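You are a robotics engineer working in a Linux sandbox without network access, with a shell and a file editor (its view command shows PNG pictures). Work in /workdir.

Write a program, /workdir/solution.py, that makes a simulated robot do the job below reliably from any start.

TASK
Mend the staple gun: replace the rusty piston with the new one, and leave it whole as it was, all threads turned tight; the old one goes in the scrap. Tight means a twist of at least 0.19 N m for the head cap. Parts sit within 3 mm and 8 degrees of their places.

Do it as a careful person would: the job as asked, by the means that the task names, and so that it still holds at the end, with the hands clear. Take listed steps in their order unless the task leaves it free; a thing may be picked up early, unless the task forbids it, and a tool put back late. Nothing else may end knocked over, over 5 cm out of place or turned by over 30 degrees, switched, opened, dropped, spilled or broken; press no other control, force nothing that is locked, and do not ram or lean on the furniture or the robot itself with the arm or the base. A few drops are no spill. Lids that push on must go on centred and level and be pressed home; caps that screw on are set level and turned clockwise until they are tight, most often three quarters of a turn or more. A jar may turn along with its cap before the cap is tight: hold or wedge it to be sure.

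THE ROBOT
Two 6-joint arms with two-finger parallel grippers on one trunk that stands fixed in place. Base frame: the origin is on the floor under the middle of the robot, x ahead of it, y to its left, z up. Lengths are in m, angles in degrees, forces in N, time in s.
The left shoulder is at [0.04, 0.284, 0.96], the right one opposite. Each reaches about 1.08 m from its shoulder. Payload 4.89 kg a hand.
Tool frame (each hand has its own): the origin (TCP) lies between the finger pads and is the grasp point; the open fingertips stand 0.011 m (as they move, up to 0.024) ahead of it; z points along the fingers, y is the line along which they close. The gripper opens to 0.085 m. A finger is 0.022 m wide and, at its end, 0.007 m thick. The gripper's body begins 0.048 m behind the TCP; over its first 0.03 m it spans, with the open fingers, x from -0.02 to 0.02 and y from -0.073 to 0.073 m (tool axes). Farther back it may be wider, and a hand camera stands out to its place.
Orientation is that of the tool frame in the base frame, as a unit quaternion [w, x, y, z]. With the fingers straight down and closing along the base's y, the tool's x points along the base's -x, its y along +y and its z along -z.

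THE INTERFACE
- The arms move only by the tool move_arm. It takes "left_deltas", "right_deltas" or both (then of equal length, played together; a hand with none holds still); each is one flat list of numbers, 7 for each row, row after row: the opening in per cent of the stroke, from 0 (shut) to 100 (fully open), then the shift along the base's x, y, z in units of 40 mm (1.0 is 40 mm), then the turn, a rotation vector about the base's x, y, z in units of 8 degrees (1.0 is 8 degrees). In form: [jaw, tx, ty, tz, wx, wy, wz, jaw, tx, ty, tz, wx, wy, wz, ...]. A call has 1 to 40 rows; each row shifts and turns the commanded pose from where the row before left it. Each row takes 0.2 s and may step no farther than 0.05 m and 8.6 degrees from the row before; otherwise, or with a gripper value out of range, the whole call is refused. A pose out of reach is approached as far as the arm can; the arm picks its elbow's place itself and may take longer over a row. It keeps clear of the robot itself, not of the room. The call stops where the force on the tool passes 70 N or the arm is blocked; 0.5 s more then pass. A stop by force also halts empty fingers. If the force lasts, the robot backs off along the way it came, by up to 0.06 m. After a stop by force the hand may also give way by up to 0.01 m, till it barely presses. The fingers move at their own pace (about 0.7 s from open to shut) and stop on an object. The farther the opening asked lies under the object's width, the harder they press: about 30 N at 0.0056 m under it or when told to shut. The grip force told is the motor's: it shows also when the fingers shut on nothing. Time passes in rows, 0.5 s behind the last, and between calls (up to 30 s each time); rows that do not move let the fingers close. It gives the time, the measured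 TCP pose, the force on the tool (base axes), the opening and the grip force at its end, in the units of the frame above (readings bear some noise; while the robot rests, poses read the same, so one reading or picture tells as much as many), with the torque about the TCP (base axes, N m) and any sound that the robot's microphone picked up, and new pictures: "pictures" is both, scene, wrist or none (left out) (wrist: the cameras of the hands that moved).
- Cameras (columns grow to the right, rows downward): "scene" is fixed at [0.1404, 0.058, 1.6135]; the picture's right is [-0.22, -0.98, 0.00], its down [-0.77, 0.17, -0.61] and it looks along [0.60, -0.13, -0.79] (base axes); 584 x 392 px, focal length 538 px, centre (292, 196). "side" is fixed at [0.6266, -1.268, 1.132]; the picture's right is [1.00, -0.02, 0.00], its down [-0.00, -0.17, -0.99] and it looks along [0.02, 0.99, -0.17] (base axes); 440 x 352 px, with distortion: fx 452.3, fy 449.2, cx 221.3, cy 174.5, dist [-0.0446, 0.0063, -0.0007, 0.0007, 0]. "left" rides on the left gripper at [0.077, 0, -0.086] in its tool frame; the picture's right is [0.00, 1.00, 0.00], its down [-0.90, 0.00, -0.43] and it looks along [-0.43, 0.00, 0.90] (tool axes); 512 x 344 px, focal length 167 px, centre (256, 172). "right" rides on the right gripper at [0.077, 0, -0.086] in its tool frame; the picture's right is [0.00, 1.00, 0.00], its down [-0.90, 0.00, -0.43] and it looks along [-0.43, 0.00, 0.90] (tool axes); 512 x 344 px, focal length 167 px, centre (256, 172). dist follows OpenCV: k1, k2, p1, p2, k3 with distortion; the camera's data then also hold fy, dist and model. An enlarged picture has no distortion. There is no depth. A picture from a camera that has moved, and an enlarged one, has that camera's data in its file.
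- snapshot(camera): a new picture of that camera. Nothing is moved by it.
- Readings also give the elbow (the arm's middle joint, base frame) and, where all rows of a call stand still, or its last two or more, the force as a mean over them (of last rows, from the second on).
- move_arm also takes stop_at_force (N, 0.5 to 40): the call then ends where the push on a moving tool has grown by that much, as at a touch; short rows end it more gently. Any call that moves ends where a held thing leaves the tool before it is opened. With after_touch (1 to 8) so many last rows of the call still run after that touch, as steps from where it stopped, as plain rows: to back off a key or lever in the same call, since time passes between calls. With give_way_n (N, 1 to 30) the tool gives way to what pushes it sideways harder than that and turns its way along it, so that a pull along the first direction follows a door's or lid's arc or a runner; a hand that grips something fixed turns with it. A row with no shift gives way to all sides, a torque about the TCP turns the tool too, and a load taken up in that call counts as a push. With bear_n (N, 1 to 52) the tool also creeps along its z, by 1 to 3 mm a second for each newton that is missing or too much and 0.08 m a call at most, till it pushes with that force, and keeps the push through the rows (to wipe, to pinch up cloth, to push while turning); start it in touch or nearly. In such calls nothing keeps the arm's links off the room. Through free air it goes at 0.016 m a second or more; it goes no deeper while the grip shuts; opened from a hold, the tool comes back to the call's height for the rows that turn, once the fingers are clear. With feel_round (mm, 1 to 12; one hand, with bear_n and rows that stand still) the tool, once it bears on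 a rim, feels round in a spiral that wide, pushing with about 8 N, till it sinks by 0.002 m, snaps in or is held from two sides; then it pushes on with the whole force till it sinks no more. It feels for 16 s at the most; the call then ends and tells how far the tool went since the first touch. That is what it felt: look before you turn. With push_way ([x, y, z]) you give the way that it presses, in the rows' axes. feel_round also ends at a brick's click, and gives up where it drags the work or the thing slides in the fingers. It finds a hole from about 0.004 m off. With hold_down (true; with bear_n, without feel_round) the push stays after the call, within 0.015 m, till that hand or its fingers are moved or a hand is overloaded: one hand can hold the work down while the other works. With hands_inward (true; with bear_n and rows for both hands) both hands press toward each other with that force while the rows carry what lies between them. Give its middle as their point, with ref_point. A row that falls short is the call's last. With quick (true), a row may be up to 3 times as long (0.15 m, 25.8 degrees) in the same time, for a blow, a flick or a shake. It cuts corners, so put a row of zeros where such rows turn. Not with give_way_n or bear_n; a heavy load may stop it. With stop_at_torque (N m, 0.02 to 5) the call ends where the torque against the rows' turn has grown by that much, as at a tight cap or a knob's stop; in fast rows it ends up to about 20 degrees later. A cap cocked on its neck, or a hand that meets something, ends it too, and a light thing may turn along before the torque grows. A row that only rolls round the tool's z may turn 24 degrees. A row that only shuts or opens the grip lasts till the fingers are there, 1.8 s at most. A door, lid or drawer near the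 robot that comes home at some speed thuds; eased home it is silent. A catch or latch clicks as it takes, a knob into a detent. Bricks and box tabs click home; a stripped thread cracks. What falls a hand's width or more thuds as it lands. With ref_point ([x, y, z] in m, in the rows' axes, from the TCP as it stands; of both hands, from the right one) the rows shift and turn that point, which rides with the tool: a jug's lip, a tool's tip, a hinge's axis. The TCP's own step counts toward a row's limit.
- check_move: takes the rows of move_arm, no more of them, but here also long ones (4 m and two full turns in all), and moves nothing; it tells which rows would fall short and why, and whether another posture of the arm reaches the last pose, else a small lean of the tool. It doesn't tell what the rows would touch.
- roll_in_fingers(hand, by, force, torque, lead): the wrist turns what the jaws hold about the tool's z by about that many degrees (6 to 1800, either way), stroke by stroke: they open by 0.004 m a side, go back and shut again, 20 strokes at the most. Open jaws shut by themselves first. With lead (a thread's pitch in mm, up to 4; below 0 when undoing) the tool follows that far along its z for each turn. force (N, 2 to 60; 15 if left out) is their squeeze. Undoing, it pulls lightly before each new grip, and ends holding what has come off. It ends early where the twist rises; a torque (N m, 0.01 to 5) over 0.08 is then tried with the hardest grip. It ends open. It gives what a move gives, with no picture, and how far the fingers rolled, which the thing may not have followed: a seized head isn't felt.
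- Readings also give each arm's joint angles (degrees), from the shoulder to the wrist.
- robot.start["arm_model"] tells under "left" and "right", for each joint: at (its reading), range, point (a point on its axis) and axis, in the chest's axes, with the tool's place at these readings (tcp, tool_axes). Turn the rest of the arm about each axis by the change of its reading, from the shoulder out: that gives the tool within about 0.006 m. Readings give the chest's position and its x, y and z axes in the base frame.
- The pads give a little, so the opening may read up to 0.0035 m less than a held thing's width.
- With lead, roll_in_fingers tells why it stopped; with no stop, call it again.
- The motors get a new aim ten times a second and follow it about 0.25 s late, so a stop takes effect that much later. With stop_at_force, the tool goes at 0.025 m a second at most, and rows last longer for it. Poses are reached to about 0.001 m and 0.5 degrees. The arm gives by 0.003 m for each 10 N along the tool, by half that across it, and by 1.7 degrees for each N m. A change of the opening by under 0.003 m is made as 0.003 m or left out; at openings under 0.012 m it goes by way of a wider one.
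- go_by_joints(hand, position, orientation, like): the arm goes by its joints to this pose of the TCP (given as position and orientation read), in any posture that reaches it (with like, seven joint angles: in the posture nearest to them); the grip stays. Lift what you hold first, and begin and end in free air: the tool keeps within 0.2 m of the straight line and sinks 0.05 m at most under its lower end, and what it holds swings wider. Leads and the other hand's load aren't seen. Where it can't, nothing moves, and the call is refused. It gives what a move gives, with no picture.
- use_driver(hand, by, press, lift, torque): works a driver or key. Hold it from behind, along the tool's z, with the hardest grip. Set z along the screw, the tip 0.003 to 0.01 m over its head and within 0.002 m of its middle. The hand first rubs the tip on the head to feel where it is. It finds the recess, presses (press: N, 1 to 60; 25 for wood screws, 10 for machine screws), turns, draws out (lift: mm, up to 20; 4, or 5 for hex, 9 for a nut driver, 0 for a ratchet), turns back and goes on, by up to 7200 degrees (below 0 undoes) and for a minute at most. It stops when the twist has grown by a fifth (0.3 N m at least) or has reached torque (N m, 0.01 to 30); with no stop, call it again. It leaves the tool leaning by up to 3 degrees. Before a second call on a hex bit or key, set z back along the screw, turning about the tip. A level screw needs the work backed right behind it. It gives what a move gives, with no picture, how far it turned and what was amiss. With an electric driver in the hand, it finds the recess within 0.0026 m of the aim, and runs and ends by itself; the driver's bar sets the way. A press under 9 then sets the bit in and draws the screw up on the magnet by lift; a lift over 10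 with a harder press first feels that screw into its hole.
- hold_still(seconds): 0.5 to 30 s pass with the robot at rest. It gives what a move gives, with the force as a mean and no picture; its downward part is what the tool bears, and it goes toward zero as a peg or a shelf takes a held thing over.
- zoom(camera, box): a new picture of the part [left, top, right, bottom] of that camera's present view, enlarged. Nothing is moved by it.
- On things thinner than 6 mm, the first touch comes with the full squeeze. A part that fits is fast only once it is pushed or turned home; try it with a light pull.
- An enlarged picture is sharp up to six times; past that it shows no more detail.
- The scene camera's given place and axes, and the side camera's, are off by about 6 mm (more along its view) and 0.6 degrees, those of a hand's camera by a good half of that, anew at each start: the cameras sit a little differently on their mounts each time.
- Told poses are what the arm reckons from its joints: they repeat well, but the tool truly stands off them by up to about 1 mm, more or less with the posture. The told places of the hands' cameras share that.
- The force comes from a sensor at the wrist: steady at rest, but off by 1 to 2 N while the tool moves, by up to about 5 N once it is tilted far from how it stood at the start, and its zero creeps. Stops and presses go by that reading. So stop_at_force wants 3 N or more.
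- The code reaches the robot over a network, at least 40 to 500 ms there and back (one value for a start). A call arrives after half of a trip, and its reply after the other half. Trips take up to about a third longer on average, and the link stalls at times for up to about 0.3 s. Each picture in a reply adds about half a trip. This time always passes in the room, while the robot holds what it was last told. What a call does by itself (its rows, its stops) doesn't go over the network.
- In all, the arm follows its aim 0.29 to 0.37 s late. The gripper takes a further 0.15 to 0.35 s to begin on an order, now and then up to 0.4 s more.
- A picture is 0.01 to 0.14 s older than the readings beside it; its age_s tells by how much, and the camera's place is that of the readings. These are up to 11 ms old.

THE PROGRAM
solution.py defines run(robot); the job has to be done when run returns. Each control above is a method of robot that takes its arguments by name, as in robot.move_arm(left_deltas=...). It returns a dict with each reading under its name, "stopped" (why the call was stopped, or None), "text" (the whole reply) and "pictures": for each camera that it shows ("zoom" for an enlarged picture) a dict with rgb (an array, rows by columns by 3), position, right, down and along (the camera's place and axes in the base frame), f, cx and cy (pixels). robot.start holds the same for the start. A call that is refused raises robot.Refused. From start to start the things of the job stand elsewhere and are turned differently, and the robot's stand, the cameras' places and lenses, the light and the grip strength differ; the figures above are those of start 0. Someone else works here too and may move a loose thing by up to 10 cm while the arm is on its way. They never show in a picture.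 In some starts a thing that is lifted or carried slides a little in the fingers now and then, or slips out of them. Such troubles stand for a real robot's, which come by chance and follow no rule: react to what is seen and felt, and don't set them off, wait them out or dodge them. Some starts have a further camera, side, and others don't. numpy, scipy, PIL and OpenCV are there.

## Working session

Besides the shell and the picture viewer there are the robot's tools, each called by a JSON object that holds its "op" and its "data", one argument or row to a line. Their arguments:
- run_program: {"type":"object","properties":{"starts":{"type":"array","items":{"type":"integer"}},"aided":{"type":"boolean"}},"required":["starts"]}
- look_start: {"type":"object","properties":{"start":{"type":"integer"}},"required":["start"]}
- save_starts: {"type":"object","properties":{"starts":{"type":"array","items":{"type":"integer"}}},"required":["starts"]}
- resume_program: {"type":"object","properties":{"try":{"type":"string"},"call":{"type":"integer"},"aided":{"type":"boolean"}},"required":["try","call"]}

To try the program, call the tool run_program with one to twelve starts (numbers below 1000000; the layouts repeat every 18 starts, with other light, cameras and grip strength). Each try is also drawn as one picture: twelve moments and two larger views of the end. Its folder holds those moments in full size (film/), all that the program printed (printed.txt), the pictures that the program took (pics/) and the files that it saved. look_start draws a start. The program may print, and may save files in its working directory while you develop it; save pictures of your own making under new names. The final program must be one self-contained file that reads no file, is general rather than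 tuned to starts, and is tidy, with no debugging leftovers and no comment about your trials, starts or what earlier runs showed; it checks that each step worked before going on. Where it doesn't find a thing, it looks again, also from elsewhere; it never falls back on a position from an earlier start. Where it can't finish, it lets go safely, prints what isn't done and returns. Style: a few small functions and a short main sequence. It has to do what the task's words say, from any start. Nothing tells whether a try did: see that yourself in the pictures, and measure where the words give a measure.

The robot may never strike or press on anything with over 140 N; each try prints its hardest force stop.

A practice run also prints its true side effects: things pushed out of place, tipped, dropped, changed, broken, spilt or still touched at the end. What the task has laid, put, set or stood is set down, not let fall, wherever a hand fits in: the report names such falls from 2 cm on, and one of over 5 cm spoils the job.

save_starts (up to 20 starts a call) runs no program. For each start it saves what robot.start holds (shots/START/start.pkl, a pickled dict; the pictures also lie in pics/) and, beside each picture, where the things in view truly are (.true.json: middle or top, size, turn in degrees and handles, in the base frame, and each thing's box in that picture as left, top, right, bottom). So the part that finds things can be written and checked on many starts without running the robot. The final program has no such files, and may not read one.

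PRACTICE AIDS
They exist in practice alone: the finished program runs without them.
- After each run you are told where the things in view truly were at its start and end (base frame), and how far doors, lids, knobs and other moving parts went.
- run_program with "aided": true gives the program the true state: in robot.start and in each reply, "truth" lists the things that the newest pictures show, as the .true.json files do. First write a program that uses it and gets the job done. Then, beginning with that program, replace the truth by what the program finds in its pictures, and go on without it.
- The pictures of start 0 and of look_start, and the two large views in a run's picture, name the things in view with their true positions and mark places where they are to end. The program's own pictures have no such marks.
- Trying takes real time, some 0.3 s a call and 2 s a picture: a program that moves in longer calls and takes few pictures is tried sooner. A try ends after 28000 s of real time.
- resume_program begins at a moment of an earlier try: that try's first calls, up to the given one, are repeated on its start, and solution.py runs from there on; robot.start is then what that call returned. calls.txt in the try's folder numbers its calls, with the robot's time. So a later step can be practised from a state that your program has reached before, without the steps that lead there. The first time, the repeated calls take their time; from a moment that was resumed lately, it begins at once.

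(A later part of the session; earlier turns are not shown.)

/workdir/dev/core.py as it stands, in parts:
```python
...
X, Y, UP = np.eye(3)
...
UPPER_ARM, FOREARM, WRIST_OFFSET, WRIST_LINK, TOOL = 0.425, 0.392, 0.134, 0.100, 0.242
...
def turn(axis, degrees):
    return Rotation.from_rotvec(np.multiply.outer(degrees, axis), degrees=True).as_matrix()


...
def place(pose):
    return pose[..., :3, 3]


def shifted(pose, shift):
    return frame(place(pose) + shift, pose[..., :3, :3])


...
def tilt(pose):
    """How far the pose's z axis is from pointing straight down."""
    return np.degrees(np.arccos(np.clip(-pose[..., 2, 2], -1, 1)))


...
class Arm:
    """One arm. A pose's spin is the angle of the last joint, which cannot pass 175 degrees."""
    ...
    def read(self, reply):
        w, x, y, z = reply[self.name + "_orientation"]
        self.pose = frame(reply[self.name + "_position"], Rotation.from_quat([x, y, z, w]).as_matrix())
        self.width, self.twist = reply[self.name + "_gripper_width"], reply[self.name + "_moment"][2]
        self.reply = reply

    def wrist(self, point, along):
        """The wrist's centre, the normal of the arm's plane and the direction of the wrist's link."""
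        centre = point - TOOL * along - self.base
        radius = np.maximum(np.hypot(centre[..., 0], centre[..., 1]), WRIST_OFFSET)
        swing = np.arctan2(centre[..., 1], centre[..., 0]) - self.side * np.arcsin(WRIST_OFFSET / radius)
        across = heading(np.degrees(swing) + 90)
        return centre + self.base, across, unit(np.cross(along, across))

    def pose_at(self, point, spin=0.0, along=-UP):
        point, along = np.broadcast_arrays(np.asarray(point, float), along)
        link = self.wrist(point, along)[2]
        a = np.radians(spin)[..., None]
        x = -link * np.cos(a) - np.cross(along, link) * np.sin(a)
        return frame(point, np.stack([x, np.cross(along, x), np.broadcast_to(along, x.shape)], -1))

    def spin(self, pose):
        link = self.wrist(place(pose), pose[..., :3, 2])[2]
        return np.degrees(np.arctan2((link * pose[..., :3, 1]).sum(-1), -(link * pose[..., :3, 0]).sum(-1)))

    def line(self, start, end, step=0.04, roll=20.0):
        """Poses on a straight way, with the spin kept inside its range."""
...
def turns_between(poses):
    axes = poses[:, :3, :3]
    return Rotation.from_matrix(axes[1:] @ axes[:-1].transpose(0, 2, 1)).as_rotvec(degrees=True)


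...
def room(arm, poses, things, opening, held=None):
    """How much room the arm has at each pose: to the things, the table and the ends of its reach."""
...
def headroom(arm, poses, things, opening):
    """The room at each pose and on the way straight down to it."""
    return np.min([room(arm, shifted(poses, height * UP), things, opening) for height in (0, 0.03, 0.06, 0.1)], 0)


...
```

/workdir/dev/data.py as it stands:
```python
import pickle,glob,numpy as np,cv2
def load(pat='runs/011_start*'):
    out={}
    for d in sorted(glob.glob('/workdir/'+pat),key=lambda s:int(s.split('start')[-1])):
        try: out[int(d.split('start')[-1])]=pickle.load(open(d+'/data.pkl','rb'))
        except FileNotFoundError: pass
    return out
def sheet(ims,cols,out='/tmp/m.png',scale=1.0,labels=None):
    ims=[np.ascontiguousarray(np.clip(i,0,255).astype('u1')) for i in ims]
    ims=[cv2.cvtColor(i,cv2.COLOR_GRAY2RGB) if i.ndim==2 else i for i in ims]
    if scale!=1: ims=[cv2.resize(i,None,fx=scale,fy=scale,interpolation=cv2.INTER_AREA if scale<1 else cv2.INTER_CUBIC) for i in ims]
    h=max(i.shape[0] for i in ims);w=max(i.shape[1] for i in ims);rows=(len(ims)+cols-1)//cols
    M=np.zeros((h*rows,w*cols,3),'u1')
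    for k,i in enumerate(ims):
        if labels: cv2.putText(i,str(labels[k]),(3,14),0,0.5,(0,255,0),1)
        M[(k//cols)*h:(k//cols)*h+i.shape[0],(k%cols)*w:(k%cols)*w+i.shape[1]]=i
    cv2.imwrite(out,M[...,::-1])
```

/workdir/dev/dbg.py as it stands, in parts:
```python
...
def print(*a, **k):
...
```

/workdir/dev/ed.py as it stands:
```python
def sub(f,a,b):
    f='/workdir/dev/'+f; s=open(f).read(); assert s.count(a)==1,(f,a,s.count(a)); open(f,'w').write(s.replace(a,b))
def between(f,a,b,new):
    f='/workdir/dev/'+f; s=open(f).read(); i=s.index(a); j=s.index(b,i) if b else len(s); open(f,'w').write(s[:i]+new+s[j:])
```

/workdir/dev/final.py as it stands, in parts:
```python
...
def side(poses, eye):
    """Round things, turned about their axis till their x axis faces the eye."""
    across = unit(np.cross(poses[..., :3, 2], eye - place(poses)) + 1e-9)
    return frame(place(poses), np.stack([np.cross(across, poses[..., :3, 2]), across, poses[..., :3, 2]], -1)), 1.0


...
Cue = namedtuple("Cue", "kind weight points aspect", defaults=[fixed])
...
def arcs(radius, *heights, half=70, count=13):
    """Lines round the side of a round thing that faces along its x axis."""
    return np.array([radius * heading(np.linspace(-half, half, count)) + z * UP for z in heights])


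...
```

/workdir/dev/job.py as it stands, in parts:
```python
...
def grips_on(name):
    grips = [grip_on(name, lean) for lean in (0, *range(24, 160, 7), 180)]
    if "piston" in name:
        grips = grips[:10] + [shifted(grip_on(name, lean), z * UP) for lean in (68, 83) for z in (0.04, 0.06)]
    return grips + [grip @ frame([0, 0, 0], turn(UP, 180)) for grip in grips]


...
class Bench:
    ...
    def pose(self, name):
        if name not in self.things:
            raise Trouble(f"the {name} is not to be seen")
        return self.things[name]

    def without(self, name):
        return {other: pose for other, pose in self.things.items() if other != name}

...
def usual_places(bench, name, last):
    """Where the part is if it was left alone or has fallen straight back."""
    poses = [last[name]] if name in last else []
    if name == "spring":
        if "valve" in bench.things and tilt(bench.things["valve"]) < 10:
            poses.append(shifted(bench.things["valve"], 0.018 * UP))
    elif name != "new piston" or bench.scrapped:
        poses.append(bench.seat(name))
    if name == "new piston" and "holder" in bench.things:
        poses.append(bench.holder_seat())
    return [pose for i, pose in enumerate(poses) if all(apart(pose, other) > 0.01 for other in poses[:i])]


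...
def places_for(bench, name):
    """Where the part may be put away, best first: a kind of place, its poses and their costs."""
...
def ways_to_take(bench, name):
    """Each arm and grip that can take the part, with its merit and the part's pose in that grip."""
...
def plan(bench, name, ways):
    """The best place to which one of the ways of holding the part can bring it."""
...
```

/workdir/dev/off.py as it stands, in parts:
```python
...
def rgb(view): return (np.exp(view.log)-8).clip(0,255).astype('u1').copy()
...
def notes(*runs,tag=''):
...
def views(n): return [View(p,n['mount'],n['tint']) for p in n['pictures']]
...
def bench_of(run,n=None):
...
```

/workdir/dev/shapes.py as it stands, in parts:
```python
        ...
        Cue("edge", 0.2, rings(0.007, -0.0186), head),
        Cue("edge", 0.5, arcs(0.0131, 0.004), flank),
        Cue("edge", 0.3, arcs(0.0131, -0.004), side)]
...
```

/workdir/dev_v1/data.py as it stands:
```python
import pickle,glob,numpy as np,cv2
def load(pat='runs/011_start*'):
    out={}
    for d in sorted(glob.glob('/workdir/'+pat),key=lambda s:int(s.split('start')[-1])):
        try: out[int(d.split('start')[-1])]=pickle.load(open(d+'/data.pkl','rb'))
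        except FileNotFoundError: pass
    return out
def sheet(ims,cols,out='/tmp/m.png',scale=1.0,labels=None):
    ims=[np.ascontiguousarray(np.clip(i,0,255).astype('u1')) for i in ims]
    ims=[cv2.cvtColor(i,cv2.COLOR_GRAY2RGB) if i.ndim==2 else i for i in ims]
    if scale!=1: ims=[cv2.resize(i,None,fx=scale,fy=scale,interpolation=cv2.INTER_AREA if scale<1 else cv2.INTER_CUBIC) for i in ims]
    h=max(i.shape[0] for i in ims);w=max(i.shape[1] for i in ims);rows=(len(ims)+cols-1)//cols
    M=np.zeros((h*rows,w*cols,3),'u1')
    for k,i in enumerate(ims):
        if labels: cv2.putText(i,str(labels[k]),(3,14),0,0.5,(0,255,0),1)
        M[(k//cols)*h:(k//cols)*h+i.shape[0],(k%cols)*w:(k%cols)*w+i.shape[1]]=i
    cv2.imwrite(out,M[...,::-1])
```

View /tmp/m.png

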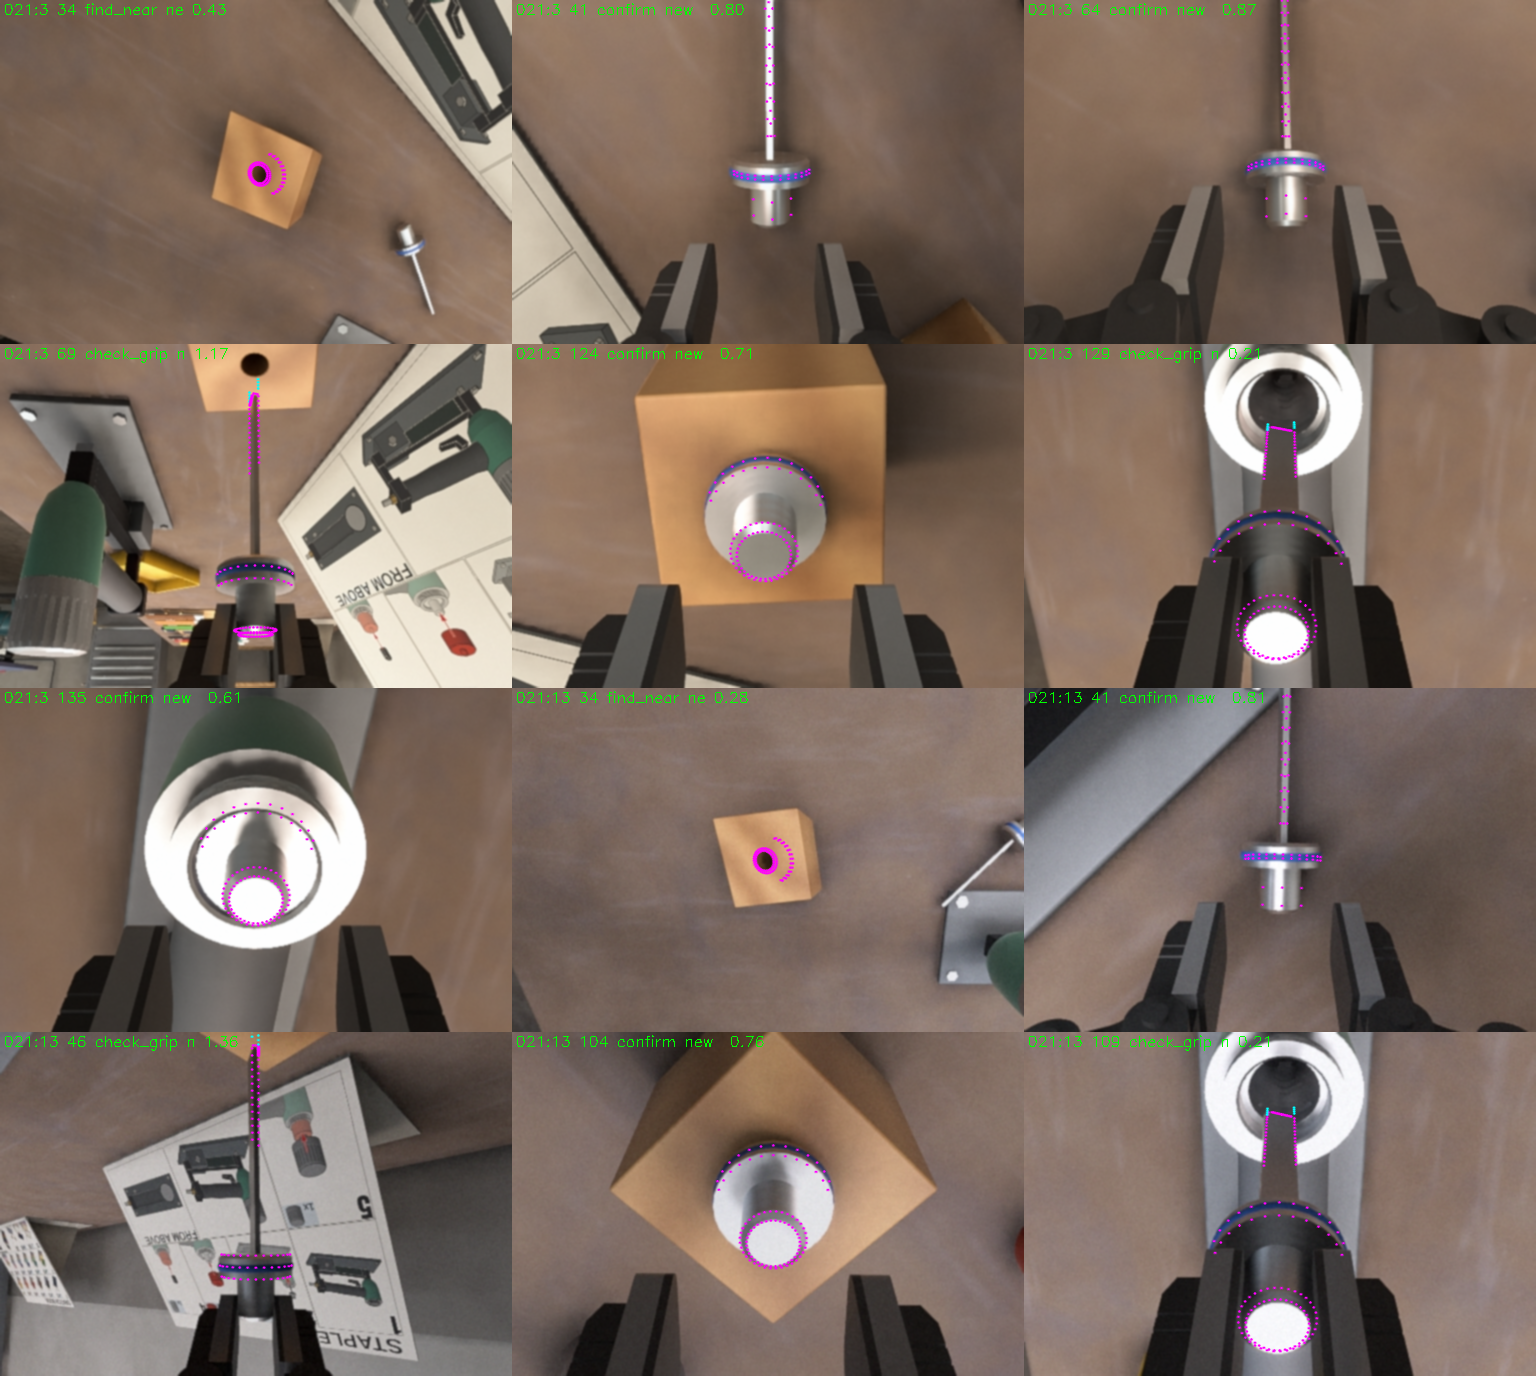

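```bash
cd /workdir; cat > /tmp/e.py <<'E'
exec(open('/workdir/dev/ed.py').read())
sub('job.py','if name == "new piston" and "holder" in bench.things:','if name == "new piston" and "holder" in last:')
sub('shapes.py','''        Cue("edge", 0.5, arcs(0.0131, 0.004), flank),''','''        Cue("wood", -0.3, arcs(0.011, -0.004), head),
        Cue("edge", 0.5, arcs(0.0131, 0.004), flank),''')
E
python3 /tmp/e.py && ./mk
```

```text
(no output)
```

{"op": "run_program", "data": {
  "starts": [36,37,38,39,40,41,42,43,44,45,46,47],
  "aided": true
}}

```text
start 36: the program ran to its end; ended at 483 s after 219 calls; force stops 0; side effects: none; picture: runs/023_start36/film.png
truly, at the start (base frame, m): new piston middle [0.561, -0.024, 0.75], turned 20.0 degrees; head cap middle [0.649, -0.001, 0.907], turned -45.0 degrees; scrap top [0.807, -0.267, 0.744], turned -44.0 degrees; piston holder middle [0.491, 0.096, 0.779], turned -39.0 degrees; leaflet middle [0.829, 0.131, 0.873], turned -62.0 degrees
truly, at the end (base frame, m): new piston middle [0.649, -0.002, 0.855], turned 133.0 degrees; head cap middle [0.649, -0.001, 0.907], turned 56.0 degrees; rusty piston middle [0.796, -0.255, 0.754], turned -144.0 degrees; scrap top [0.807, -0.267, 0.744], turned -44.0 degrees
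cpu 29  41 the new piston slipped out of the fingers

start 37: the program ran to its end; ended at 422 s after 171 calls; force stops 0; side effects: none; picture: runs/023_start37/film.png
truly, at the start (base frame, m): new piston middle [0.433, -0.258, 0.75], turned -35.0 degrees; head cap middle [0.508, -0.36, 0.907], turned -90.0 degrees; scrap top [0.537, -0.747, 0.744], turned -62.0 degrees
truly, at the end (base frame, m): new piston middle [0.509, -0.36, 0.855], turned -94.0 degrees; head cap middle [0.508, -0.36, 0.907], turned 36.0 degrees; rusty piston middle [0.538, -0.758, 0.754], turned 13.0 degrees; scrap top [0.537, -0.747, 0.744], turned -62.0 degrees
cpu 20

start 38: the program ran to its end; ended at 1762 s after 746 calls; force stops 0; side effects: none; picture: runs/023_start38/film.png
truly, at the start (base frame, m): new piston middle [0.67, 0.285, 0.75], turned 113.0 degrees; head cap middle [0.72, 0.14, 0.907], turned -45.0 degrees; scrap top [0.989, -0.082, 0.744], turned -45.0 degrees; piston holder middle [0.532, 0.201, 0.779], turned -83.0 degrees
truly, at the end (base frame, m): new piston middle [0.531, 0.201, 0.793], turned 114.0 degrees; head valve middle [0.729, 0.39, 0.753], turned -59.0 degrees; head cap middle [0.589, 0.33, 0.765], turned 30.0 degrees; rusty piston middle [0.589, 0.111, 0.75], turned 146.0 degrees; scrap top [0.989, -0.082, 0.744], turned -45.0 degrees
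cpu 314  120 the rusty piston cannot be brought to its place; 189 the rusty piston cannot be brought to its place; 258 the rusty piston cannot be brought to its place; 328 the rusty piston cannot be brought to its place; 397 the rusty piston cannot be brought to its place; 466 the rusty piston cannot be brought to its place; 535 the rusty piston cannot be brought to its place; 604 the rusty piston cannot be brought to its place; 673 the rusty piston cannot be brought to its place; 742 the rusty piston cannot be brought to its place; 742

start 39: the program ran to its end; ended at 437 s after 182 calls; force stops 0; side effects: none; picture: runs/023_start39/film.png
truly, at the start (base frame, m): new piston middle [0.742, 0.083, 0.75], turned -171.0 degrees; head cap middle [0.649, -0.001, 0.907], turned -45.0 degrees; scrap top [0.887, -0.27, 0.744], turned -12.0 degrees; piston holder middle [0.641, 0.2, 0.779], turned -37.0 degrees
truly, at the end (base frame, m): new piston middle [0.649, -0.002, 0.855], turned -49.0 degrees; head cap middle [0.649, -0.001, 0.907], turned 112.0 degrees; rusty piston middle [0.893, -0.267, 0.754], turned 76.0 degrees; scrap top [0.887, -0.27, 0.744], turned -12.0 degrees
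cpu 25

start 40: the program ran to its end; ended at 430 s after 177 calls; force stops 0; side effects: none; picture: runs/023_start40/film.png
truly, at the start (base frame, m): new piston middle [0.672, -0.125, 0.753], turned -99.0 degrees; head cap middle [0.649, -0.001, 0.907], turned -45.0 degrees; scrap top [0.815, -0.23, 0.744], turned -57.0 degrees; piston holder middle [0.602, 0.187, 0.779], turned -77.0 degrees
truly, at the end (base frame, m): new piston middle [0.65, -0.001, 0.855], turned -45.0 degrees; head cap middle [0.649, -0.001, 0.907], turned 110.0 degrees; rusty piston middle [0.804, -0.218, 0.754], turned -135.0 degrees; scrap top [0.815, -0.23, 0.744], turned -57.0 degrees
cpu 21

start 41: the program ran to its end; ended at 412 s after 176 calls; force stops 0; side effects: none; picture: runs/023_start41/film.png
truly, at the start (base frame, m): new piston middle [0.454, 0.097, 0.75], turned 42.0 degrees; head cap middle [0.649, -0.001, 0.907], turned -45.0 degrees; scrap top [0.867, -0.255, 0.744], turned -43.0 degrees; piston holder middle [0.484, 0.128, 0.779], turned -15.0 degrees
truly, at the end (base frame, m): new piston middle [0.65, -0.002, 0.855], turned -48.0 degrees; head cap middle [0.649, -0.001, 0.907], turned 51.0 degrees; rusty piston middle [0.865, -0.243, 0.754], turned -148.0 degrees; scrap top [0.867, -0.255, 0.744], turned -43.0 degrees
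cpu 20

start 42: the program ran to its end; ended at 448 s after 183 calls; force stops 0; side effects: none; picture: runs/023_start42/film.png
truly, at the start (base frame, m): new piston middle [0.666, 0.235, 0.75], turned 122.0 degrees; head cap middle [0.649, 0.14, 0.907], turned -45.0 degrees; scrap top [0.86, -0.124, 0.744], turned -21.0 degrees; piston holder middle [0.473, 0.163, 0.779], turned -46.0 degrees
truly, at the end (base frame, m): new piston middle [0.65, 0.14, 0.855], turned 135.0 degrees; head cap middle [0.649, 0.14, 0.907], turned 47.0 degrees; rusty piston middle [0.868, -0.124, 0.754], turned 82.0 degrees; scrap top [0.86, -0.124, 0.744], turned -21.0 degrees
cpu 21

start 43: the program ran to its end; ended at 432 s after 196 calls; force stops 0; side effects: none; picture: runs/023_start43/film.png
truly, at the start (base frame, m): new piston middle [0.508, 0.193, 0.75], turned -20.0 degrees; head cap middle [0.408, 0.19, 0.907], turned -90.0 degrees; scrap top [0.419, -0.198, 0.744], turned -65.0 degrees; scrap tray middle [0.419, -0.198, 0.755], turned -65.0 degrees
truly, at the end (base frame, m): new piston middle [0.408, 0.19, 0.855], turned 88.0 degrees; head cap middle [0.408, 0.19, 0.907], turned 24.0 degrees; rusty piston middle [0.422, -0.198, 0.754], turned 11.0 degrees; scrap top [0.419, -0.198, 0.744], turned -65.0 degrees; brown swatch middle [0.373, -0.58, 0.756], turned -90.0 degrees
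cpu 26  34 there is no room to move the new piston

start 44: the program ran to its end; ended at 389 s after 181 calls; force stops 0; side effects: none; picture: runs/023_start44/film.png
truly, at the start (base frame, m): new piston middle [0.719, -0.133, 0.75], turned 165.0 degrees; head cap middle [0.72, -0.001, 0.907], turned -45.0 degrees; scrap top [0.89, -0.257, 0.744], turned -68.0 degrees; piston holder middle [0.53, 0.075, 0.779], turned -73.0 degrees
truly, at the end (base frame, m): new piston middle [0.72, -0.001, 0.855], turned 135.0 degrees; head cap middle [0.72, -0.001, 0.907], turned 84.0 degrees; rusty piston middle [0.878, -0.241, 0.754], turned -167.0 degrees; scrap top [0.89, -0.257, 0.744], turned -68.0 degrees
cpu 21

start 45: the program ran to its end; ended at 365 s after 170 calls; force stops 0; side effects: none; picture: runs/023_start45/film.png
truly, at the start (base frame, m): new piston middle [0.384, -0.182, 0.75], turned 146.0 degrees; head cap middle [0.458, -0.41, 0.907], turned -90.0 degrees; scrap top [0.48, -0.796, 0.744], turned -62.0 degrees; leaflet middle [0.639, -0.42, 0.873], turned -88.0 degrees; piston holder middle [0.481, -0.308, 0.779], turned -98.0 degrees
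truly, at the end (base frame, m): new piston middle [0.458, -0.41, 0.855], turned -91.0 degrees; head cap middle [0.458, -0.41, 0.907], turned -110.0 degrees; rusty piston middle [0.473, -0.784, 0.754], turned -143.0 degrees; scrap top [0.48, -0.796, 0.744], turned -62.0 degrees
cpu 19

start 46: the program ran to its end; ended at 524 s after 248 calls; force stops 0; side effects: none; picture: runs/023_start46/film.png
truly, at the start (base frame, m): new piston middle [0.473, -0.208, 0.75], turned -102.0 degrees; head cap middle [0.508, -0.36, 0.907], turned -90.0 degrees; scrap top [0.458, -0.695, 0.744], turned -66.0 degrees; piston holder middle [0.412, -0.282, 0.779], turned -77.0 degrees; scrap tray middle [0.458, -0.695, 0.755], turned -66.0 degrees; leaflet middle [0.75, -0.329, 0.873], turned -71.0 degrees
truly, at the end (base frame, m): new piston middle [0.473, -0.208, 0.75], turned -102.0 degrees; head cap middle [0.508, -0.36, 0.907], turned -90.0 degrees; scrap top [0.458, -0.695, 0.744], turned -66.0 degrees
cpu 52  37 the right arm fell short; 60 the right arm fell short; 83 the right arm fell short; 106 the right arm fell short; 129 the right arm fell short; 152 the right arm fell short; 175 the right arm fell short; 198 the right arm fell short; 221 the right arm fell short; 244 the right arm fell short; 244

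start 47: the program ran to its end; ended at 382 s after 172 calls; force stops 0; side effects: none; picture: runs/023_start47/film.png
truly, at the start (base frame, m): new piston middle [0.573, -0.128, 0.75], turned 89.0 degrees; head cap middle [0.558, -0.31, 0.907], turned -90.0 degrees; scrap top [0.533, -0.663, 0.744], turned -120.0 degrees; scrap tray middle [0.533, -0.663, 0.755], turned -120.0 degrees; piston holder middle [0.466, -0.222, 0.779], turned -121.0 degrees
truly, at the end (base frame, m): new piston middle [0.558, -0.31, 0.855], turned -89.0 degrees; head cap middle [0.558, -0.31, 0.907], turned -7.0 degrees; rusty piston middle [0.537, -0.649, 0.754], turned -17.0 degrees; scrap top [0.533, -0.663, 0.744], turned -120.0 degrees
cpu 19
```

```bash
cd /workdir; awk '/^#26 /,/^#37 /' runs/023_start46/log.txt | cut -c1-220 | grep -v truth; grep '^#' runs/023_start38/log.txt | sed -n 13,26p | cut -c1-150;  grep '^#' runs/023_start43/log.txt | sed -n 3,16p | cut -c1-150; awk '/^#34 plan/,/^#70 /' runs/023_start36/log.txt | cut -c1-170 | head -40
```

```text
#26 calibrate  [ 0.5071 -0.3593  0.7399] tilt 180.0 scores [0.78 0.68 0.74 0.66 0.76]
  27 t48 r n6 j100 [ 0.4103 -0.3712  1.0665] F [ 0.6 -0.4 -0.1] Mz 0.0 w 0.0851 g 0.0
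  29 t51 r n5 j100 [ 0.4954 -0.4566  1.0671] F [0.8 0.  0.2] Mz 0.0 w 0.0851 g 0.0
#30 find_near cap True [ 0.5073 -0.359   0.907 ] tilt 0.0 scores [0.85]
  31 t57 r n9 j100 [ 0.3825 -0.2771  0.9139] F [ 0.6 -0.9 -0.3] Mz 0.01 w 0.0851 g 0.1
  33 t60 r n6 j100 [ 0.5023 -0.2774  0.9133] F [ 0.6 -0.3  0.4] Mz -0.02 w 0.0851 g 0.1
#34 find_near new piston True [ 0.4427 -0.2022  0.7538] tilt 83.0 scores [0.9  0.92]
#34 plan new piston right holder [ 0.4104 -0.2812  0.8219] tilt 0 lean 24 merit 0.008 ways 16 cpu 0
  35 t63 r n2 j35 [ 0.5024 -0.2775  0.9135] F [ 1.  -0.5  0. ] Mz 0.0 w 0.0299 g 0.1
  36 t72 r n40 j35 [ 0.4113 -0.1972  0.8144] F [-0.4  1.2  1. ] Mz -0.13 w 0.0299 g 0.0
  37 t73 r n1 j35 [ 0.4113 -0.1972  0.8144] F [-0.6  1.4  1.3] Mz -0.14 w 0.0299 g 0.1
#37 !!! Trouble: the right arm fell short
#85 plan rusty piston left table [0.6377 0.0424 0.7545] tilt 83 lean 38 merit 0.062 ways 30 cpu 3
#93 plan rusty piston left table [ 0.6957 -0.0347  0.7545] tilt 83 lean 80 merit 0.091 ways 47 cpu 5
#95 confirm rusty piston [0.6349 0.041  0.7545] tilt 83.0 scores [0.86]
#102 plan rusty piston left table [0.6357 0.0253 0.7545] tilt 83 lean 80 merit 0.097 ways 44 cpu 4
#104 confirm rusty piston [ 0.6956 -0.0346  0.7545] tilt 83.0 scores [0.86]
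#111 plan rusty piston left table [0.5757 0.0853 0.7545] tilt 83 lean 80 merit 0.094 ways 44 cpu 5
#113 confirm rusty piston [0.6357 0.0262 0.7545] tilt 83.0 scores [0.86]
#120 !!! Trouble: the rusty piston cannot be brought to its place
#132 overview   scores []
#136 find_near cap True [0.5897 0.3299 0.7656] tilt 0.0 scores [0.82 0.83 0.44 0.36 0.49 0.5 ]
#140 find_near valve True [0.7299 0.3906 0.7506] tilt 0.0 scores [0.9  0.9  0.58 0.44 0.81 0.67]
#144 find_near spring True [0.7298 0.3903 0.767 ] tilt 0.0 scores [0.75]
#148 find_near rusty piston True [0.5755 0.0852 0.7545] tilt 83.0 scores [0.89 0.88]
#152 find_near new piston True [0.5318 0.2006 0.8214] tilt 0.0 scores [0.54]
#30 find_near cap True [0.4087 0.1898 0.9075] tilt 0.0 scores [0.85]
#34 find_near new piston True [0.4985 0.1663 0.7539] tilt 83.0 scores [0.9  0.85]
#34 !!! Trouble: there is no room to move the new piston
#44 overview   scores []
#48 find_near cap True [0.4081 0.191  0.9072] tilt 0.0 scores [0.84]
#52 find_near new piston True [0.4986 0.1664 0.7539] tilt 83.0 scores [0.91 0.87]
#52 plan new piston left table [0.4634 0.3546 0.7539] tilt 83 lean 83 merit 0.071 ways 4 cpu 0
#55 confirm new piston [0.498  0.1648 0.7539] tilt 83.0 scores [0.87]
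#62 plan new piston left holder [0.3025 0.2485 0.822 ] tilt 0 lean 38 merit 0.030 ways 28 cpu 0
#64 confirm new piston [0.4603 0.3555 0.7539] tilt 83.0 scores [0.89]
#69 check_grip new piston [0.3021 0.2468 0.918 ] tilt 1.5 scores [1.27 1.31]
#70 confirm holder [0.3012 0.2449 0.74  ] tilt 180.0 scores [0.95]
#79 confirm cap [0.4079 0.1904 0.9072] tilt 0.0 scores [0.83]
#99 plan cap left table [0.4583 0.3201 0.765 ] tilt 0 lean 0 merit 0.069 ways 1 cpu 0
#34 plan new piston right holder [0.4919 0.0991 0.8235] tilt 0 lean 66 merit 0.004 ways 10 cpu 0
  35 t55 r n2 j35 [ 0.5916 -0.0838  0.9153] F [-0.5  0.  -0.1] Mz 0.01 w 0.03 g 0.1
  36 t62 r n31 j35 [0.5428 0.0274 0.8076] F [-1.3 -0.7  0.8] Mz 0.08 w 0.03 g 0.1
#37 confirm new piston [0.5517 0.0038 0.7554] tilt 83.0 scores [0.83]
  38 t64 r n1 j35 [0.5427 0.0273 0.8029] F [-0.7 -0.5  0.5] Mz 0.04 w 0.03 g 0.0
  39 t66 r n8 j35 _force=6 [0.5429 0.0276 0.7727] F [-1.2 -0.7  1. ] Mz 0.07 w 0.03 g 0.0
  40 t68 r n2 j0 [0.5428 0.0276 0.7726] F [-1.8 -0.7  1.3] Mz 0.09 w 0.0137 g 42.8
     truth new piston [0.562, -0.024, 0.75] 21.0 83 [46.1  0.1 37.6]
  41 t72 r n22 j0 [0.4957 0.078  0.9251] F [-1.5  0.4  0.3] Mz -0.04 w 0.0 g 34.0 stopped in row 16 (right hand): the held thing left the tool; the commanded pose is now 
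     truth new piston [0.551, 0.035, 0.75] 18.0 82 
#41 !!! Trouble: the new piston slipped out of the fingers
  42 t74 r n2 j14 [0.4957 0.0778 0.9255] F [-1.7  0.5  0.3] Mz -0.05 w 0.012 g 0.2
  43 t76 r n6 j14 [0.4958 0.0774 1.0251] F [-1.5  1.   0.3] Mz -0.12 w 0.012 g 0.0
  44 t78 r n2 j100 [0.4958 0.0774 1.0253] F [-1.6  0.9  0. ] Mz -0.11 w 0.0848 g 0.1
  45 t82 r n11 j100 [ 0.6879 -0.148   1.1705] F [-0.6  0.5 -0.2] Mz 0.0 w 0.0848 g 0.0
  48 t84 r n6 j100 [ 0.6084 -0.0338  1.1706] F [0.4 0.  1. ] Mz 0.0 w 0.0848 g 0.1
  51 t87 r n6 j100 [0.5271 0.0803 1.1699] F [-0.2 -0.7 -0.2] Mz 0.0 w 0.0848 g 0.0
#53 overview   scores []
  54 t93 r n14 j100 [ 0.6348 -0.0976  1.0676] F [-0.2  0.5  0.2] Mz 0.01 w 0.0848 g 0.0
  56 t96 r n6 j100 [ 0.7395 -0.0376  1.067 ] F [ 0.1 -0.1 -0.8] Mz 0.01 w 0.0848 g 0.1
#57 find_near cap True [ 0.6492 -0.0009  0.9083] tilt 0.0 scores [0.83]
  58 t101 r n9 j100 [0.503  0.0028 0.9833] F [-0.2  0.1  0.2] Mz 0.01 w 0.0848 g 0.0
  60 t104 r n5 j100 [0.5875 0.0872 0.9833] F [ 0.2 -0.6  0.2] Mz 0.0 w 0.0848 g 0.0
#61 find_near new piston False [0.4913 0.0989 0.8235] tilt 0.0 scores [0.07]
  62 t107 r n12 j100 [ 0.4741 -0.0247  0.9157] F [-0.3  1.   0.9] Mz 0.02 w 0.0848 g 0.0
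  64 t110 r n5 j100 [ 0.5778 -0.0848  0.9157] F [-0.3  0.3 -0.2] Mz 0.01 w 0.0848 g 0.1
#65 find_near new piston True [0.5653 0.0105 0.7554] tilt 83.0 scores [0.67 0.65]
#65 plan new piston right table [0.5138 0.2635 0.7554] tilt 83 lean 83 merit 0.080 ways 8 cpu 1
  66 t113 r n2 j35 [ 0.5778 -0.0848  0.9157] F [-0.4  0.2  0. ] Mz 0.01 w 0.0296 g 0.1
  67 t116 r n13 j35 [0.5475 0.0469 0.8015] F [-0.5  0.8  0.4] Mz 0.02 w 0.0296 g 0.1
#68 confirm new piston [0.5653 0.0102 0.7554] tilt 83.0 scores [0.65]
  69 t118 r n1 j35 [0.5436 0.0449 0.7962] F [-0.5  0.5  0.4] Mz 0.01 w 0.0296 g 0.0
  70 t120 r n8 j35 _force=6 [0.5438 0.0447 0.7656] F [0.1 0.1 0.4] Mz 0.02 w 0.0296 g 0.1
  71 t122 r n2 j0 [0.5436 0.0447 0.7657] F [-0.1  0.   0.6] Mz 0.01 w 0.0021 g 36.8
     truth new piston [0.55, 0.035, 0.75] 33.0 83 [-11.6   0.2  15.7]
  72 t130 r n32 j0 [0.549  0.2443 0.7827] F [-0.4  0.   0.4] Mz 0.03 w 0.0021 g 35.6
     truth new piston [0.538, 0.25, 0.766] -120.0 86 [-12.4   0.6  16.7]
  73 t134 r n26 j0 _force=4.0 [0.5496 0.2446 0.768 ] F [0.1 0.4 2. ] Mz 0.02 w 0.0021 g 36.3 stopped in row 20 (right hand): touch
     truth new piston [0.539, 0.251, 0.752] -120.0 86 [-12.4  -0.2  16. ]
  74 t136 r n2 j35 [0.5496 0.2445 0.7681] F [0.1 0.2 0.9] Mz 0.01 w 0.03 g 0.0
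```

```bash
cd /workdir; cat > /tmp/a.py <<'E'
exec(open('/workdir/dev/off.py').read())
b=bench_of('023_start38',113)
for k,p in b.things.items(): print(k,place(p),np.degrees(np.arctan2(p[1,0],p[0,0])).round())
name='rusty piston'
kind,T,c=next(places_for(b,name))
th=b.without(name)
for arm in b.arms:
  for gi,grip in enumerate(grips_on(name)):
    tools=T@grip; ok=(tilt(tools)<66)&(abs(tools[:,2,1])<0.2)
    if not ok.any(): continue
    tools=tools[ok]
    h=headroom(arm,tools,th,0.03); i=h.argmax()
    parts={k:round(1000*headroom(arm,tools[i],{k:v},0.03)) for k,v in th.items() if k in('tray','gun','leaflet')}
    if h.max()>-0.02: print(arm.name,gi,'lean',round(180-tilt(grip)),'h %.3f'%h.max(),parts,'none',[round(1000*room(arm,shifted(tools[i],z*UP),{},0.03)) for z in (0,0.1)],'spin',round(arm.spin(tools[i])))
b=bench_of('023_start46',34); arm=b.arm
p=plan(b,'new piston',ways_to_take(b,'new piston')); g=shifted(p.source@p.grip,0.035*UP)
print(g,arm.spin(g),tilt(g), arm.wrist(place(g),g[:3,2]))
E
python3 /tmp/a.py; sed -n 36,38p runs/023_start46/calls.txt | cut -c1-300; ls runs/023_start46
```

```text
gun [0.7202 0.1404 0.7406] -46.0
leaflet [1.0288 0.1892 0.7406] -35.0
tray [ 0.9899 -0.0829  0.7406] -45.0
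holder [0.5308 0.2003 0.7406] 6.0
new piston [0.5308 0.2003 0.8226] -159.0
cap [0.5902 0.3296 0.7656] -60.0
valve [0.7301 0.3904 0.7506] -60.0
rusty piston [0.6358 0.0256 0.7545] 60.0
left 1 lean 24 h -0.004 {'gun': -4, 'leaflet': 1, 'tray': 0} none [1, 13] spin 151
left 2 lean 31 h -0.016 {'gun': -16, 'leaflet': 6, 'tray': 0} none [6, 13] spin 148
left 4 lean 45 h -0.016 {'gun': -16, 'leaflet': 3, 'tray': 0} none [29, 28] spin -139
left 5 lean 52 h -0.001 {'gun': -1, 'leaflet': 1, 'tray': 0} none [4, 1] spin 158
left 6 lean 59 h -0.009 {'gun': -9, 'leaflet': -9, 'tray': -9} none [-3, -9] spin 158
left 15 lean 24 h -0.014 {'gun': -14, 'leaflet': -14, 'tray': -14} none [-14, 13] spin -29
left 16 lean 31 h -0.016 {'gun': -16, 'leaflet': 4, 'tray': 0} none [4, 13] spin -32
left 18 lean 45 h -0.016 {'gun': -16, 'leaflet': 3, 'tray': 0} none [29, 28] spin 41
left 19 lean 52 h -0.001 {'gun': -1, 'leaflet': 1, 'tray': 0} none [4, 1] spin -22
left 20 lean 59 h -0.009 {'gun': -9, 'leaflet': -9, 'tray': -9} none [-3, -9] spin -22
right 1 lean 24 h 0.000 {'gun': 0, 'leaflet': 6, 'tray': 0} none [6, 6] spin -171
right 2 lean 31 h 0.000 {'gun': 0, 'leaflet': 14, 'tray': 0} none [14, 14] spin -169
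right 3 lean 38 h 0.000 {'gun': 0, 'leaflet': 20, 'tray': 0} none [20, 20] spin -168
right 4 lean 45 h 0.000 {'gun': 0, 'leaflet': 24, 'tray': 0} none [24, 24] spin -167
right 5 lean 52 h 0.000 {'gun': 0, 'leaflet': 28, 'tray': 0} none [28, 28] spin -166
right 6 lean 59 h 0.001 {'gun': 3, 'leaflet': 33, 'tray': 1} none [40, 33] spin -151
right 7 lean 66 h 0.001 {'gun': 10, 'leaflet': 10, 'tray': 1} none [19, 10] spin -151
right 8 lean 73 h 0.000 {'gun': 7, 'leaflet': 7, 'tray': 0} none [18, 7] spin -166
right 10 lean 68 h -0.004 {'gun': -4, 'leaflet': -4, 'tray': -4} none [5, -4] spin 162
right 15 lean 24 h -0.014 {'gun': -14, 'leaflet': -14, 'tray': -14} none [-14, 86] spin 9
right 16 lean 31 h 0.000 {'gun': 0, 'leaflet': 4, 'tray': 0} none [4, 104] spin 11
right 17 lean 38 h 0.000 {'gun': 0, 'leaflet': 21, 'tray': 0} none [21, 119] spin 12
right 18 lean 45 h 0.000 {'gun': 0, 'leaflet': 38, 'tray': 0} none [38, 104] spin 13
right 19 lean 52 h 0.000 {'gun': 0, 'leaflet': 53, 'tray': 0} none [53, 85] spin 14
right 20 lean 59 h 0.000 {'gun': 0, 'leaflet': 62, 'tray': 0} none [68, 62] spin 14
right 21 lean 66 h 0.000 {'gun': 4, 'leaflet': 36, 'tray': 0} none [45, 36] spin 14
right 22 lean 73 h 0.000 {'gun': 7, 'leaflet': 7, 'tray': 0} none [18, 7] spin 14
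right 24 lean 68 h -0.003 {'gun': -3, 'leaflet': -3, 'tray': -3} none [5, -3] spin -2
[[ 0.5043 -0.2027  0.8394  0.4109]
 [-0.1044 -0.9792 -0.1737 -0.1957]
 [ 0.8572  0.     -0.515   0.7994]
 [ 0.      0.      0.      1.    ]] -151.4428629870789 59.00000000000001 (array([ 0.2078, -0.1536,  0.9241]), array([-0.5719,  0.8203,  0.    ]), array([0.5399, 0.3764, 0.7529]))
36 71.8 s move_arm
37 73.0 s move_arm
38 75.0 s move_arm
calls.txt
film
film.png
log.txt
notes.pkl
pics
printed.txt
solution.py
```

```bash
cd /workdir; cat > solution.py <<'E'
import numpy as np
def run(robot):
    print([l[:200] for l in robot.start["text"].split("\n") if not l.startswith(("left","chest"))])
E
```

```text
(no output)
```

{"op": "resume_program", "data": {
  "try": "023_start46",
  "call": 37
}}

```text
start 46: the program ran to its end; ended at 73 s after 0 calls; force stops 0; side effects: none; picture: runs/024_start46/film.png
truly, at the start (base frame, m): new piston middle [0.473, -0.208, 0.75], turned -102.0 degrees; head cap middle [0.508, -0.36, 0.907], turned -90.0 degrees; scrap top [0.458, -0.695, 0.744], turned -66.0 degrees; piston holder middle [0.412, -0.282, 0.779], turned -77.0 degrees; scrap tray middle [0.458, -0.695, 0.755], turned -66.0 degrees; leaflet middle [0.75, -0.329, 0.873], turned -71.0 degrees
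truly, at the end (base frame, m): new piston middle [0.473, -0.208, 0.75], turned -102.0 degrees; head cap middle [0.508, -0.36, 0.907], turned -90.0 degrees; scrap top [0.458, -0.695, 0.744], turned -66.0 degrees; piston holder middle [0.412, -0.282, 0.779], turned -77.0 degrees; leaflet middle [0.75, -0.329, 0.873], turned -71.0 degrees
['time: 73.0', 'right_position: [0.4111, -0.1974, 0.8143]', 'right_orientation: [0.05, 0.866, -0.088, 0.489]', 'right_wrist_force: [-0.6, 1.4, 1.3]', 'right_moment: [-0.09, 0.17, -0.14]', 'right_gripper_width: 0.0299', 'right_grasp_force: 0.0', 'right_joint angles: [34.5, 49.0, 0.0, 148.0, 246.0, 128.0, -151.8]', 'right_elbow: [0.3208, -0.2331, 1.2389]', "right hand out of reach, approached as far as the arm can: row 1 (row 1: the arm would meet the robot's body; short by 0.015 m and 0.0 degrees)", "right joints allow a turn about the tool's z of: [320.0, -20.0]"]
```

```bash
cd /workdir; cat > /tmp/a.py <<'E'
exec(open('/workdir/dev/off.py').read())
b=bench_of('023_start43',34)
for k,p in b.things.items(): print(k,place(p),np.degrees(np.arctan2(p[1,0],p[0,0])).round())
name='new piston'; th=b.without(name); pose=side(b.things[name],place(b.things[name])+UP)[0]
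for arm in b.arms:
  for gi,grip in enumerate(grips_on(name)):
    t=pose@grip
    if tilt(t)>66: continue
    h=headroom(arm,t,th,0.03)
    parts={k:round(1000*headroom(arm,t,{k:v},0.03)) for k,v in th.items() if k in('holder','gun','leaflet')}
    if h>-0.02: print(arm.name,gi,'lean',round(180-tilt(grip)),'h %.3f'%h,parts,'spin',round(arm.spin(t)))
ims=[rgb(v) for v in b.views[1:2]]
for r in ('023_start43','023_start46','023_start38'):
    n=notes(r,tag='overview')[0]; ims.append(rgb(views(n)[3]))
ims.append(cv2.imread('/workdir/start0/pics/000_side.png')[...,::-1])
sheet(ims,3)
E
python3 /tmp/a.py
```

```text
gun [0.4083 0.1901 0.74  ] -91.0
valve [0.4083 0.1901 0.9   ] -1.0
rusty piston [0.4083 0.1901 0.884 ] -1.0
leaflet [0.7044 0.1584 0.74  ] -99.0
tray [ 0.418  -0.1853  0.74  ] -65.0
holder [0.3024 0.2485 0.74  ] -89.0
cap [0.4087 0.1898 0.9075] -1.0
new piston [0.4985 0.1663 0.7539] 70.0
left 4 lean 45 h -0.016 {'gun': -16, 'leaflet': 56, 'holder': 56} spin 72
left 5 lean 52 h -0.005 {'gun': -5, 'leaflet': 68, 'holder': 68} spin 76
left 6 lean 59 h -0.001 {'gun': -1, 'leaflet': 73, 'holder': 73} spin 80
left 7 lean 66 h 0.000 {'gun': 0, 'leaflet': 76, 'holder': 76} spin 84
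left 8 lean 73 h 0.000 {'gun': 0, 'leaflet': 79, 'holder': 79} spin 88
left 9 lean 80 h 0.000 {'gun': 0, 'leaflet': 80, 'holder': 80} spin 91
left 10 lean 68 h 0.000 {'gun': 0, 'leaflet': 72, 'holder': 72} spin 90
left 11 lean 68 h 0.000 {'gun': 0, 'leaflet': 70, 'holder': 70} spin 92
left 12 lean 83 h 0.000 {'gun': 0, 'leaflet': 75, 'holder': 75} spin 97
left 13 lean 83 h 0.003 {'gun': 3, 'leaflet': 72, 'holder': 72} spin 100
left 18 lean 45 h -0.016 {'gun': -16, 'leaflet': 33, 'holder': 33} spin -108
left 19 lean 52 h -0.011 {'gun': -11, 'leaflet': 49, 'holder': 49} spin -104
left 20 lean 59 h -0.008 {'gun': -8, 'leaflet': 64, 'holder': 64} spin -100
left 21 lean 66 h -0.005 {'gun': -5, 'leaflet': 76, 'holder': 76} spin -96
left 22 lean 73 h -0.001 {'gun': -1, 'leaflet': 79, 'holder': 79} spin -92
left 23 lean 80 h 0.000 {'gun': 0, 'leaflet': 80, 'holder': 80} spin -89
left 24 lean 68 h 0.000 {'gun': 0, 'leaflet': 72, 'holder': 72} spin -90
left 25 lean 68 h 0.000 {'gun': 0, 'leaflet': 70, 'holder': 70} spin -88
left 26 lean 83 h 0.000 {'gun': 0, 'leaflet': 75, 'holder': 75} spin -83
left 27 lean 83 h 0.003 {'gun': 3, 'leaflet': 72, 'holder': 72} spin -80
right 4 lean 45 h -0.019 {'gun': -19, 'leaflet': 56, 'holder': 56} spin 150
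right 5 lean 52 h -0.005 {'gun': -5, 'leaflet': 68, 'holder': 68} spin 149
right 6 lean 59 h -0.001 {'gun': -1, 'leaflet': 73, 'holder': 73} spin 149
right 7 lean 66 h 0.000 {'gun': 0, 'leaflet': 76, 'holder': 76} spin 150
right 8 lean 73 h 0.000 {'gun': 0, 'leaflet': 79, 'holder': 79} spin 150
right 9 lean 80 h 0.000 {'gun': 0, 'leaflet': 80, 'holder': 80} spin 151
right 10 lean 68 h 0.000 {'gun': 0, 'leaflet': 72, 'holder': 72} spin 151
right 11 lean 68 h 0.000 {'gun': 0, 'leaflet': 70, 'holder': 70} spin 152
right 12 lean 83 h 0.000 {'gun': 0, 'leaflet': 75, 'holder': 75} spin 153
right 13 lean 83 h 0.003 {'gun': 3, 'leaflet': 72, 'holder': 72} spin 154
right 18 lean 45 h -0.019 {'gun': -19, 'leaflet': 33, 'holder': 33} spin -30
right 19 lean 52 h -0.011 {'gun': -11, 'leaflet': 49, 'holder': 49} spin -31
right 20 lean 59 h -0.008 {'gun': -8, 'leaflet': 64, 'holder': 64} spin -31
right 21 lean 66 h -0.005 {'gun': -5, 'leaflet': 76, 'holder': 76} spin -30
right 22 lean 73 h -0.001 {'gun': -1, 'leaflet': 79, 'holder': 79} spin -30
right 23 lean 80 h 0.000 {'gun': 0, 'leaflet': 80, 'holder': 80} spin -29
right 24 lean 68 h 0.000 {'gun': 0, 'leaflet': 72, 'holder': 72} spin -29
right 25 lean 68 h 0.000 {'gun': 0, 'leaflet': 70, 'holder': 70} spin -28
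right 26 lean 83 h 0.000 {'gun': 0, 'leaflet': 75, 'holder': 75} spin -27
right 27 lean 83 h 0.003 {'gun': 3, 'leaflet': 72, 'holder': 72} spin -26
```

View /tmp/m.png

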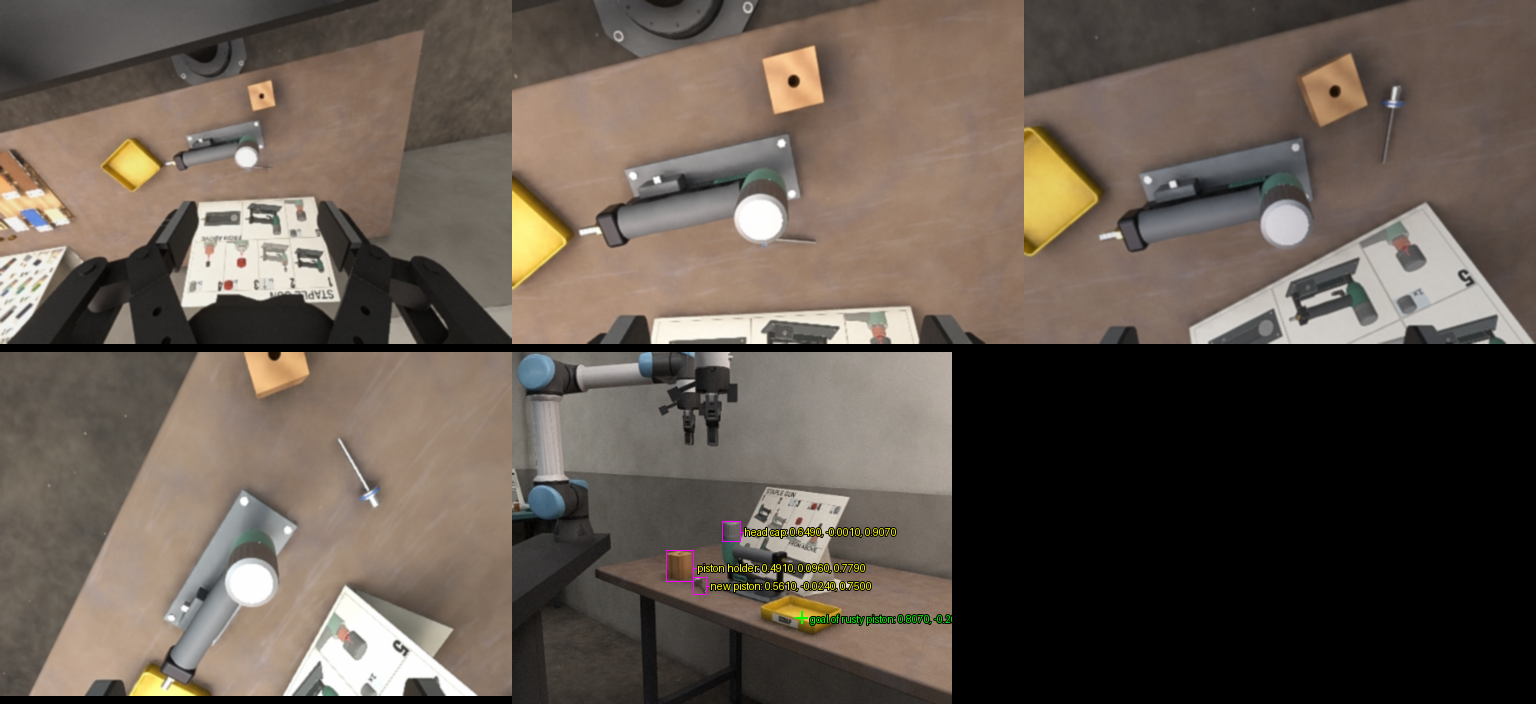

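```bash
cd /workdir; cat dev/core.py dev/vis.py > solution.py; cat >> solution.py <<'E'
def run(robot):
    np.set_printoptions(suppress=True, precision=3)
    arm = Arm(robot, "right")
    def ok(goal):
        path = np.concatenate([[arm.aim], arm.line(arm.aim, goal, 0.1, 20)])
        path = path[np.unique(np.linspace(0, len(path) - 1, 12).astype(int))]
        rows = np.c_[np.full(len(path) - 1, 35), np.diff(place(path), axis=0) / 0.04, turns_between(path) / 8]
        return robot.check_move(right_deltas=rows.ravel().tolist())["text"]
    for y, z, lean, spin in ((-0.2, 0.8, 59, -150), (-0.2, 0.8, 59, 30), (-0.2, 0.9, 59, 30), (0.1, 0.8, 59, 30), (-0.75, 0.8, 59, 30), (-0.1, 0.78, 0, 0), (-0.1, 0.78, 0, 120), (-0.1, 0.95, 0, 0), (-0.8, 0.78, 0, 0), (-0.42, 0.8, 59, 30)):
        lo, hi = 0.05, 0.65
        along = turn(Y, -lean) @ -UP
        for _ in range(7):
            x = (lo + hi) / 2
            t = ok(arm.pose_at([x, y, z], spin, along))
            if "short" in t and "no row" not in t.lower(): lo, why = x, t
            else: hi, fine = x, t
        g = arm.pose_at([hi, y, z], spin, along)
        c, across, link = arm.wrist(place(g), along)
        k = c - WRIST_LINK * link
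        print(y, z, lean, spin, "x %.3f" % hi, c, k, k - WRIST_OFFSET * across, why[why.find("("):][:60] if lo > 0.05 else "")
    print(fine[:200])
E
```

```text
(no output)
```

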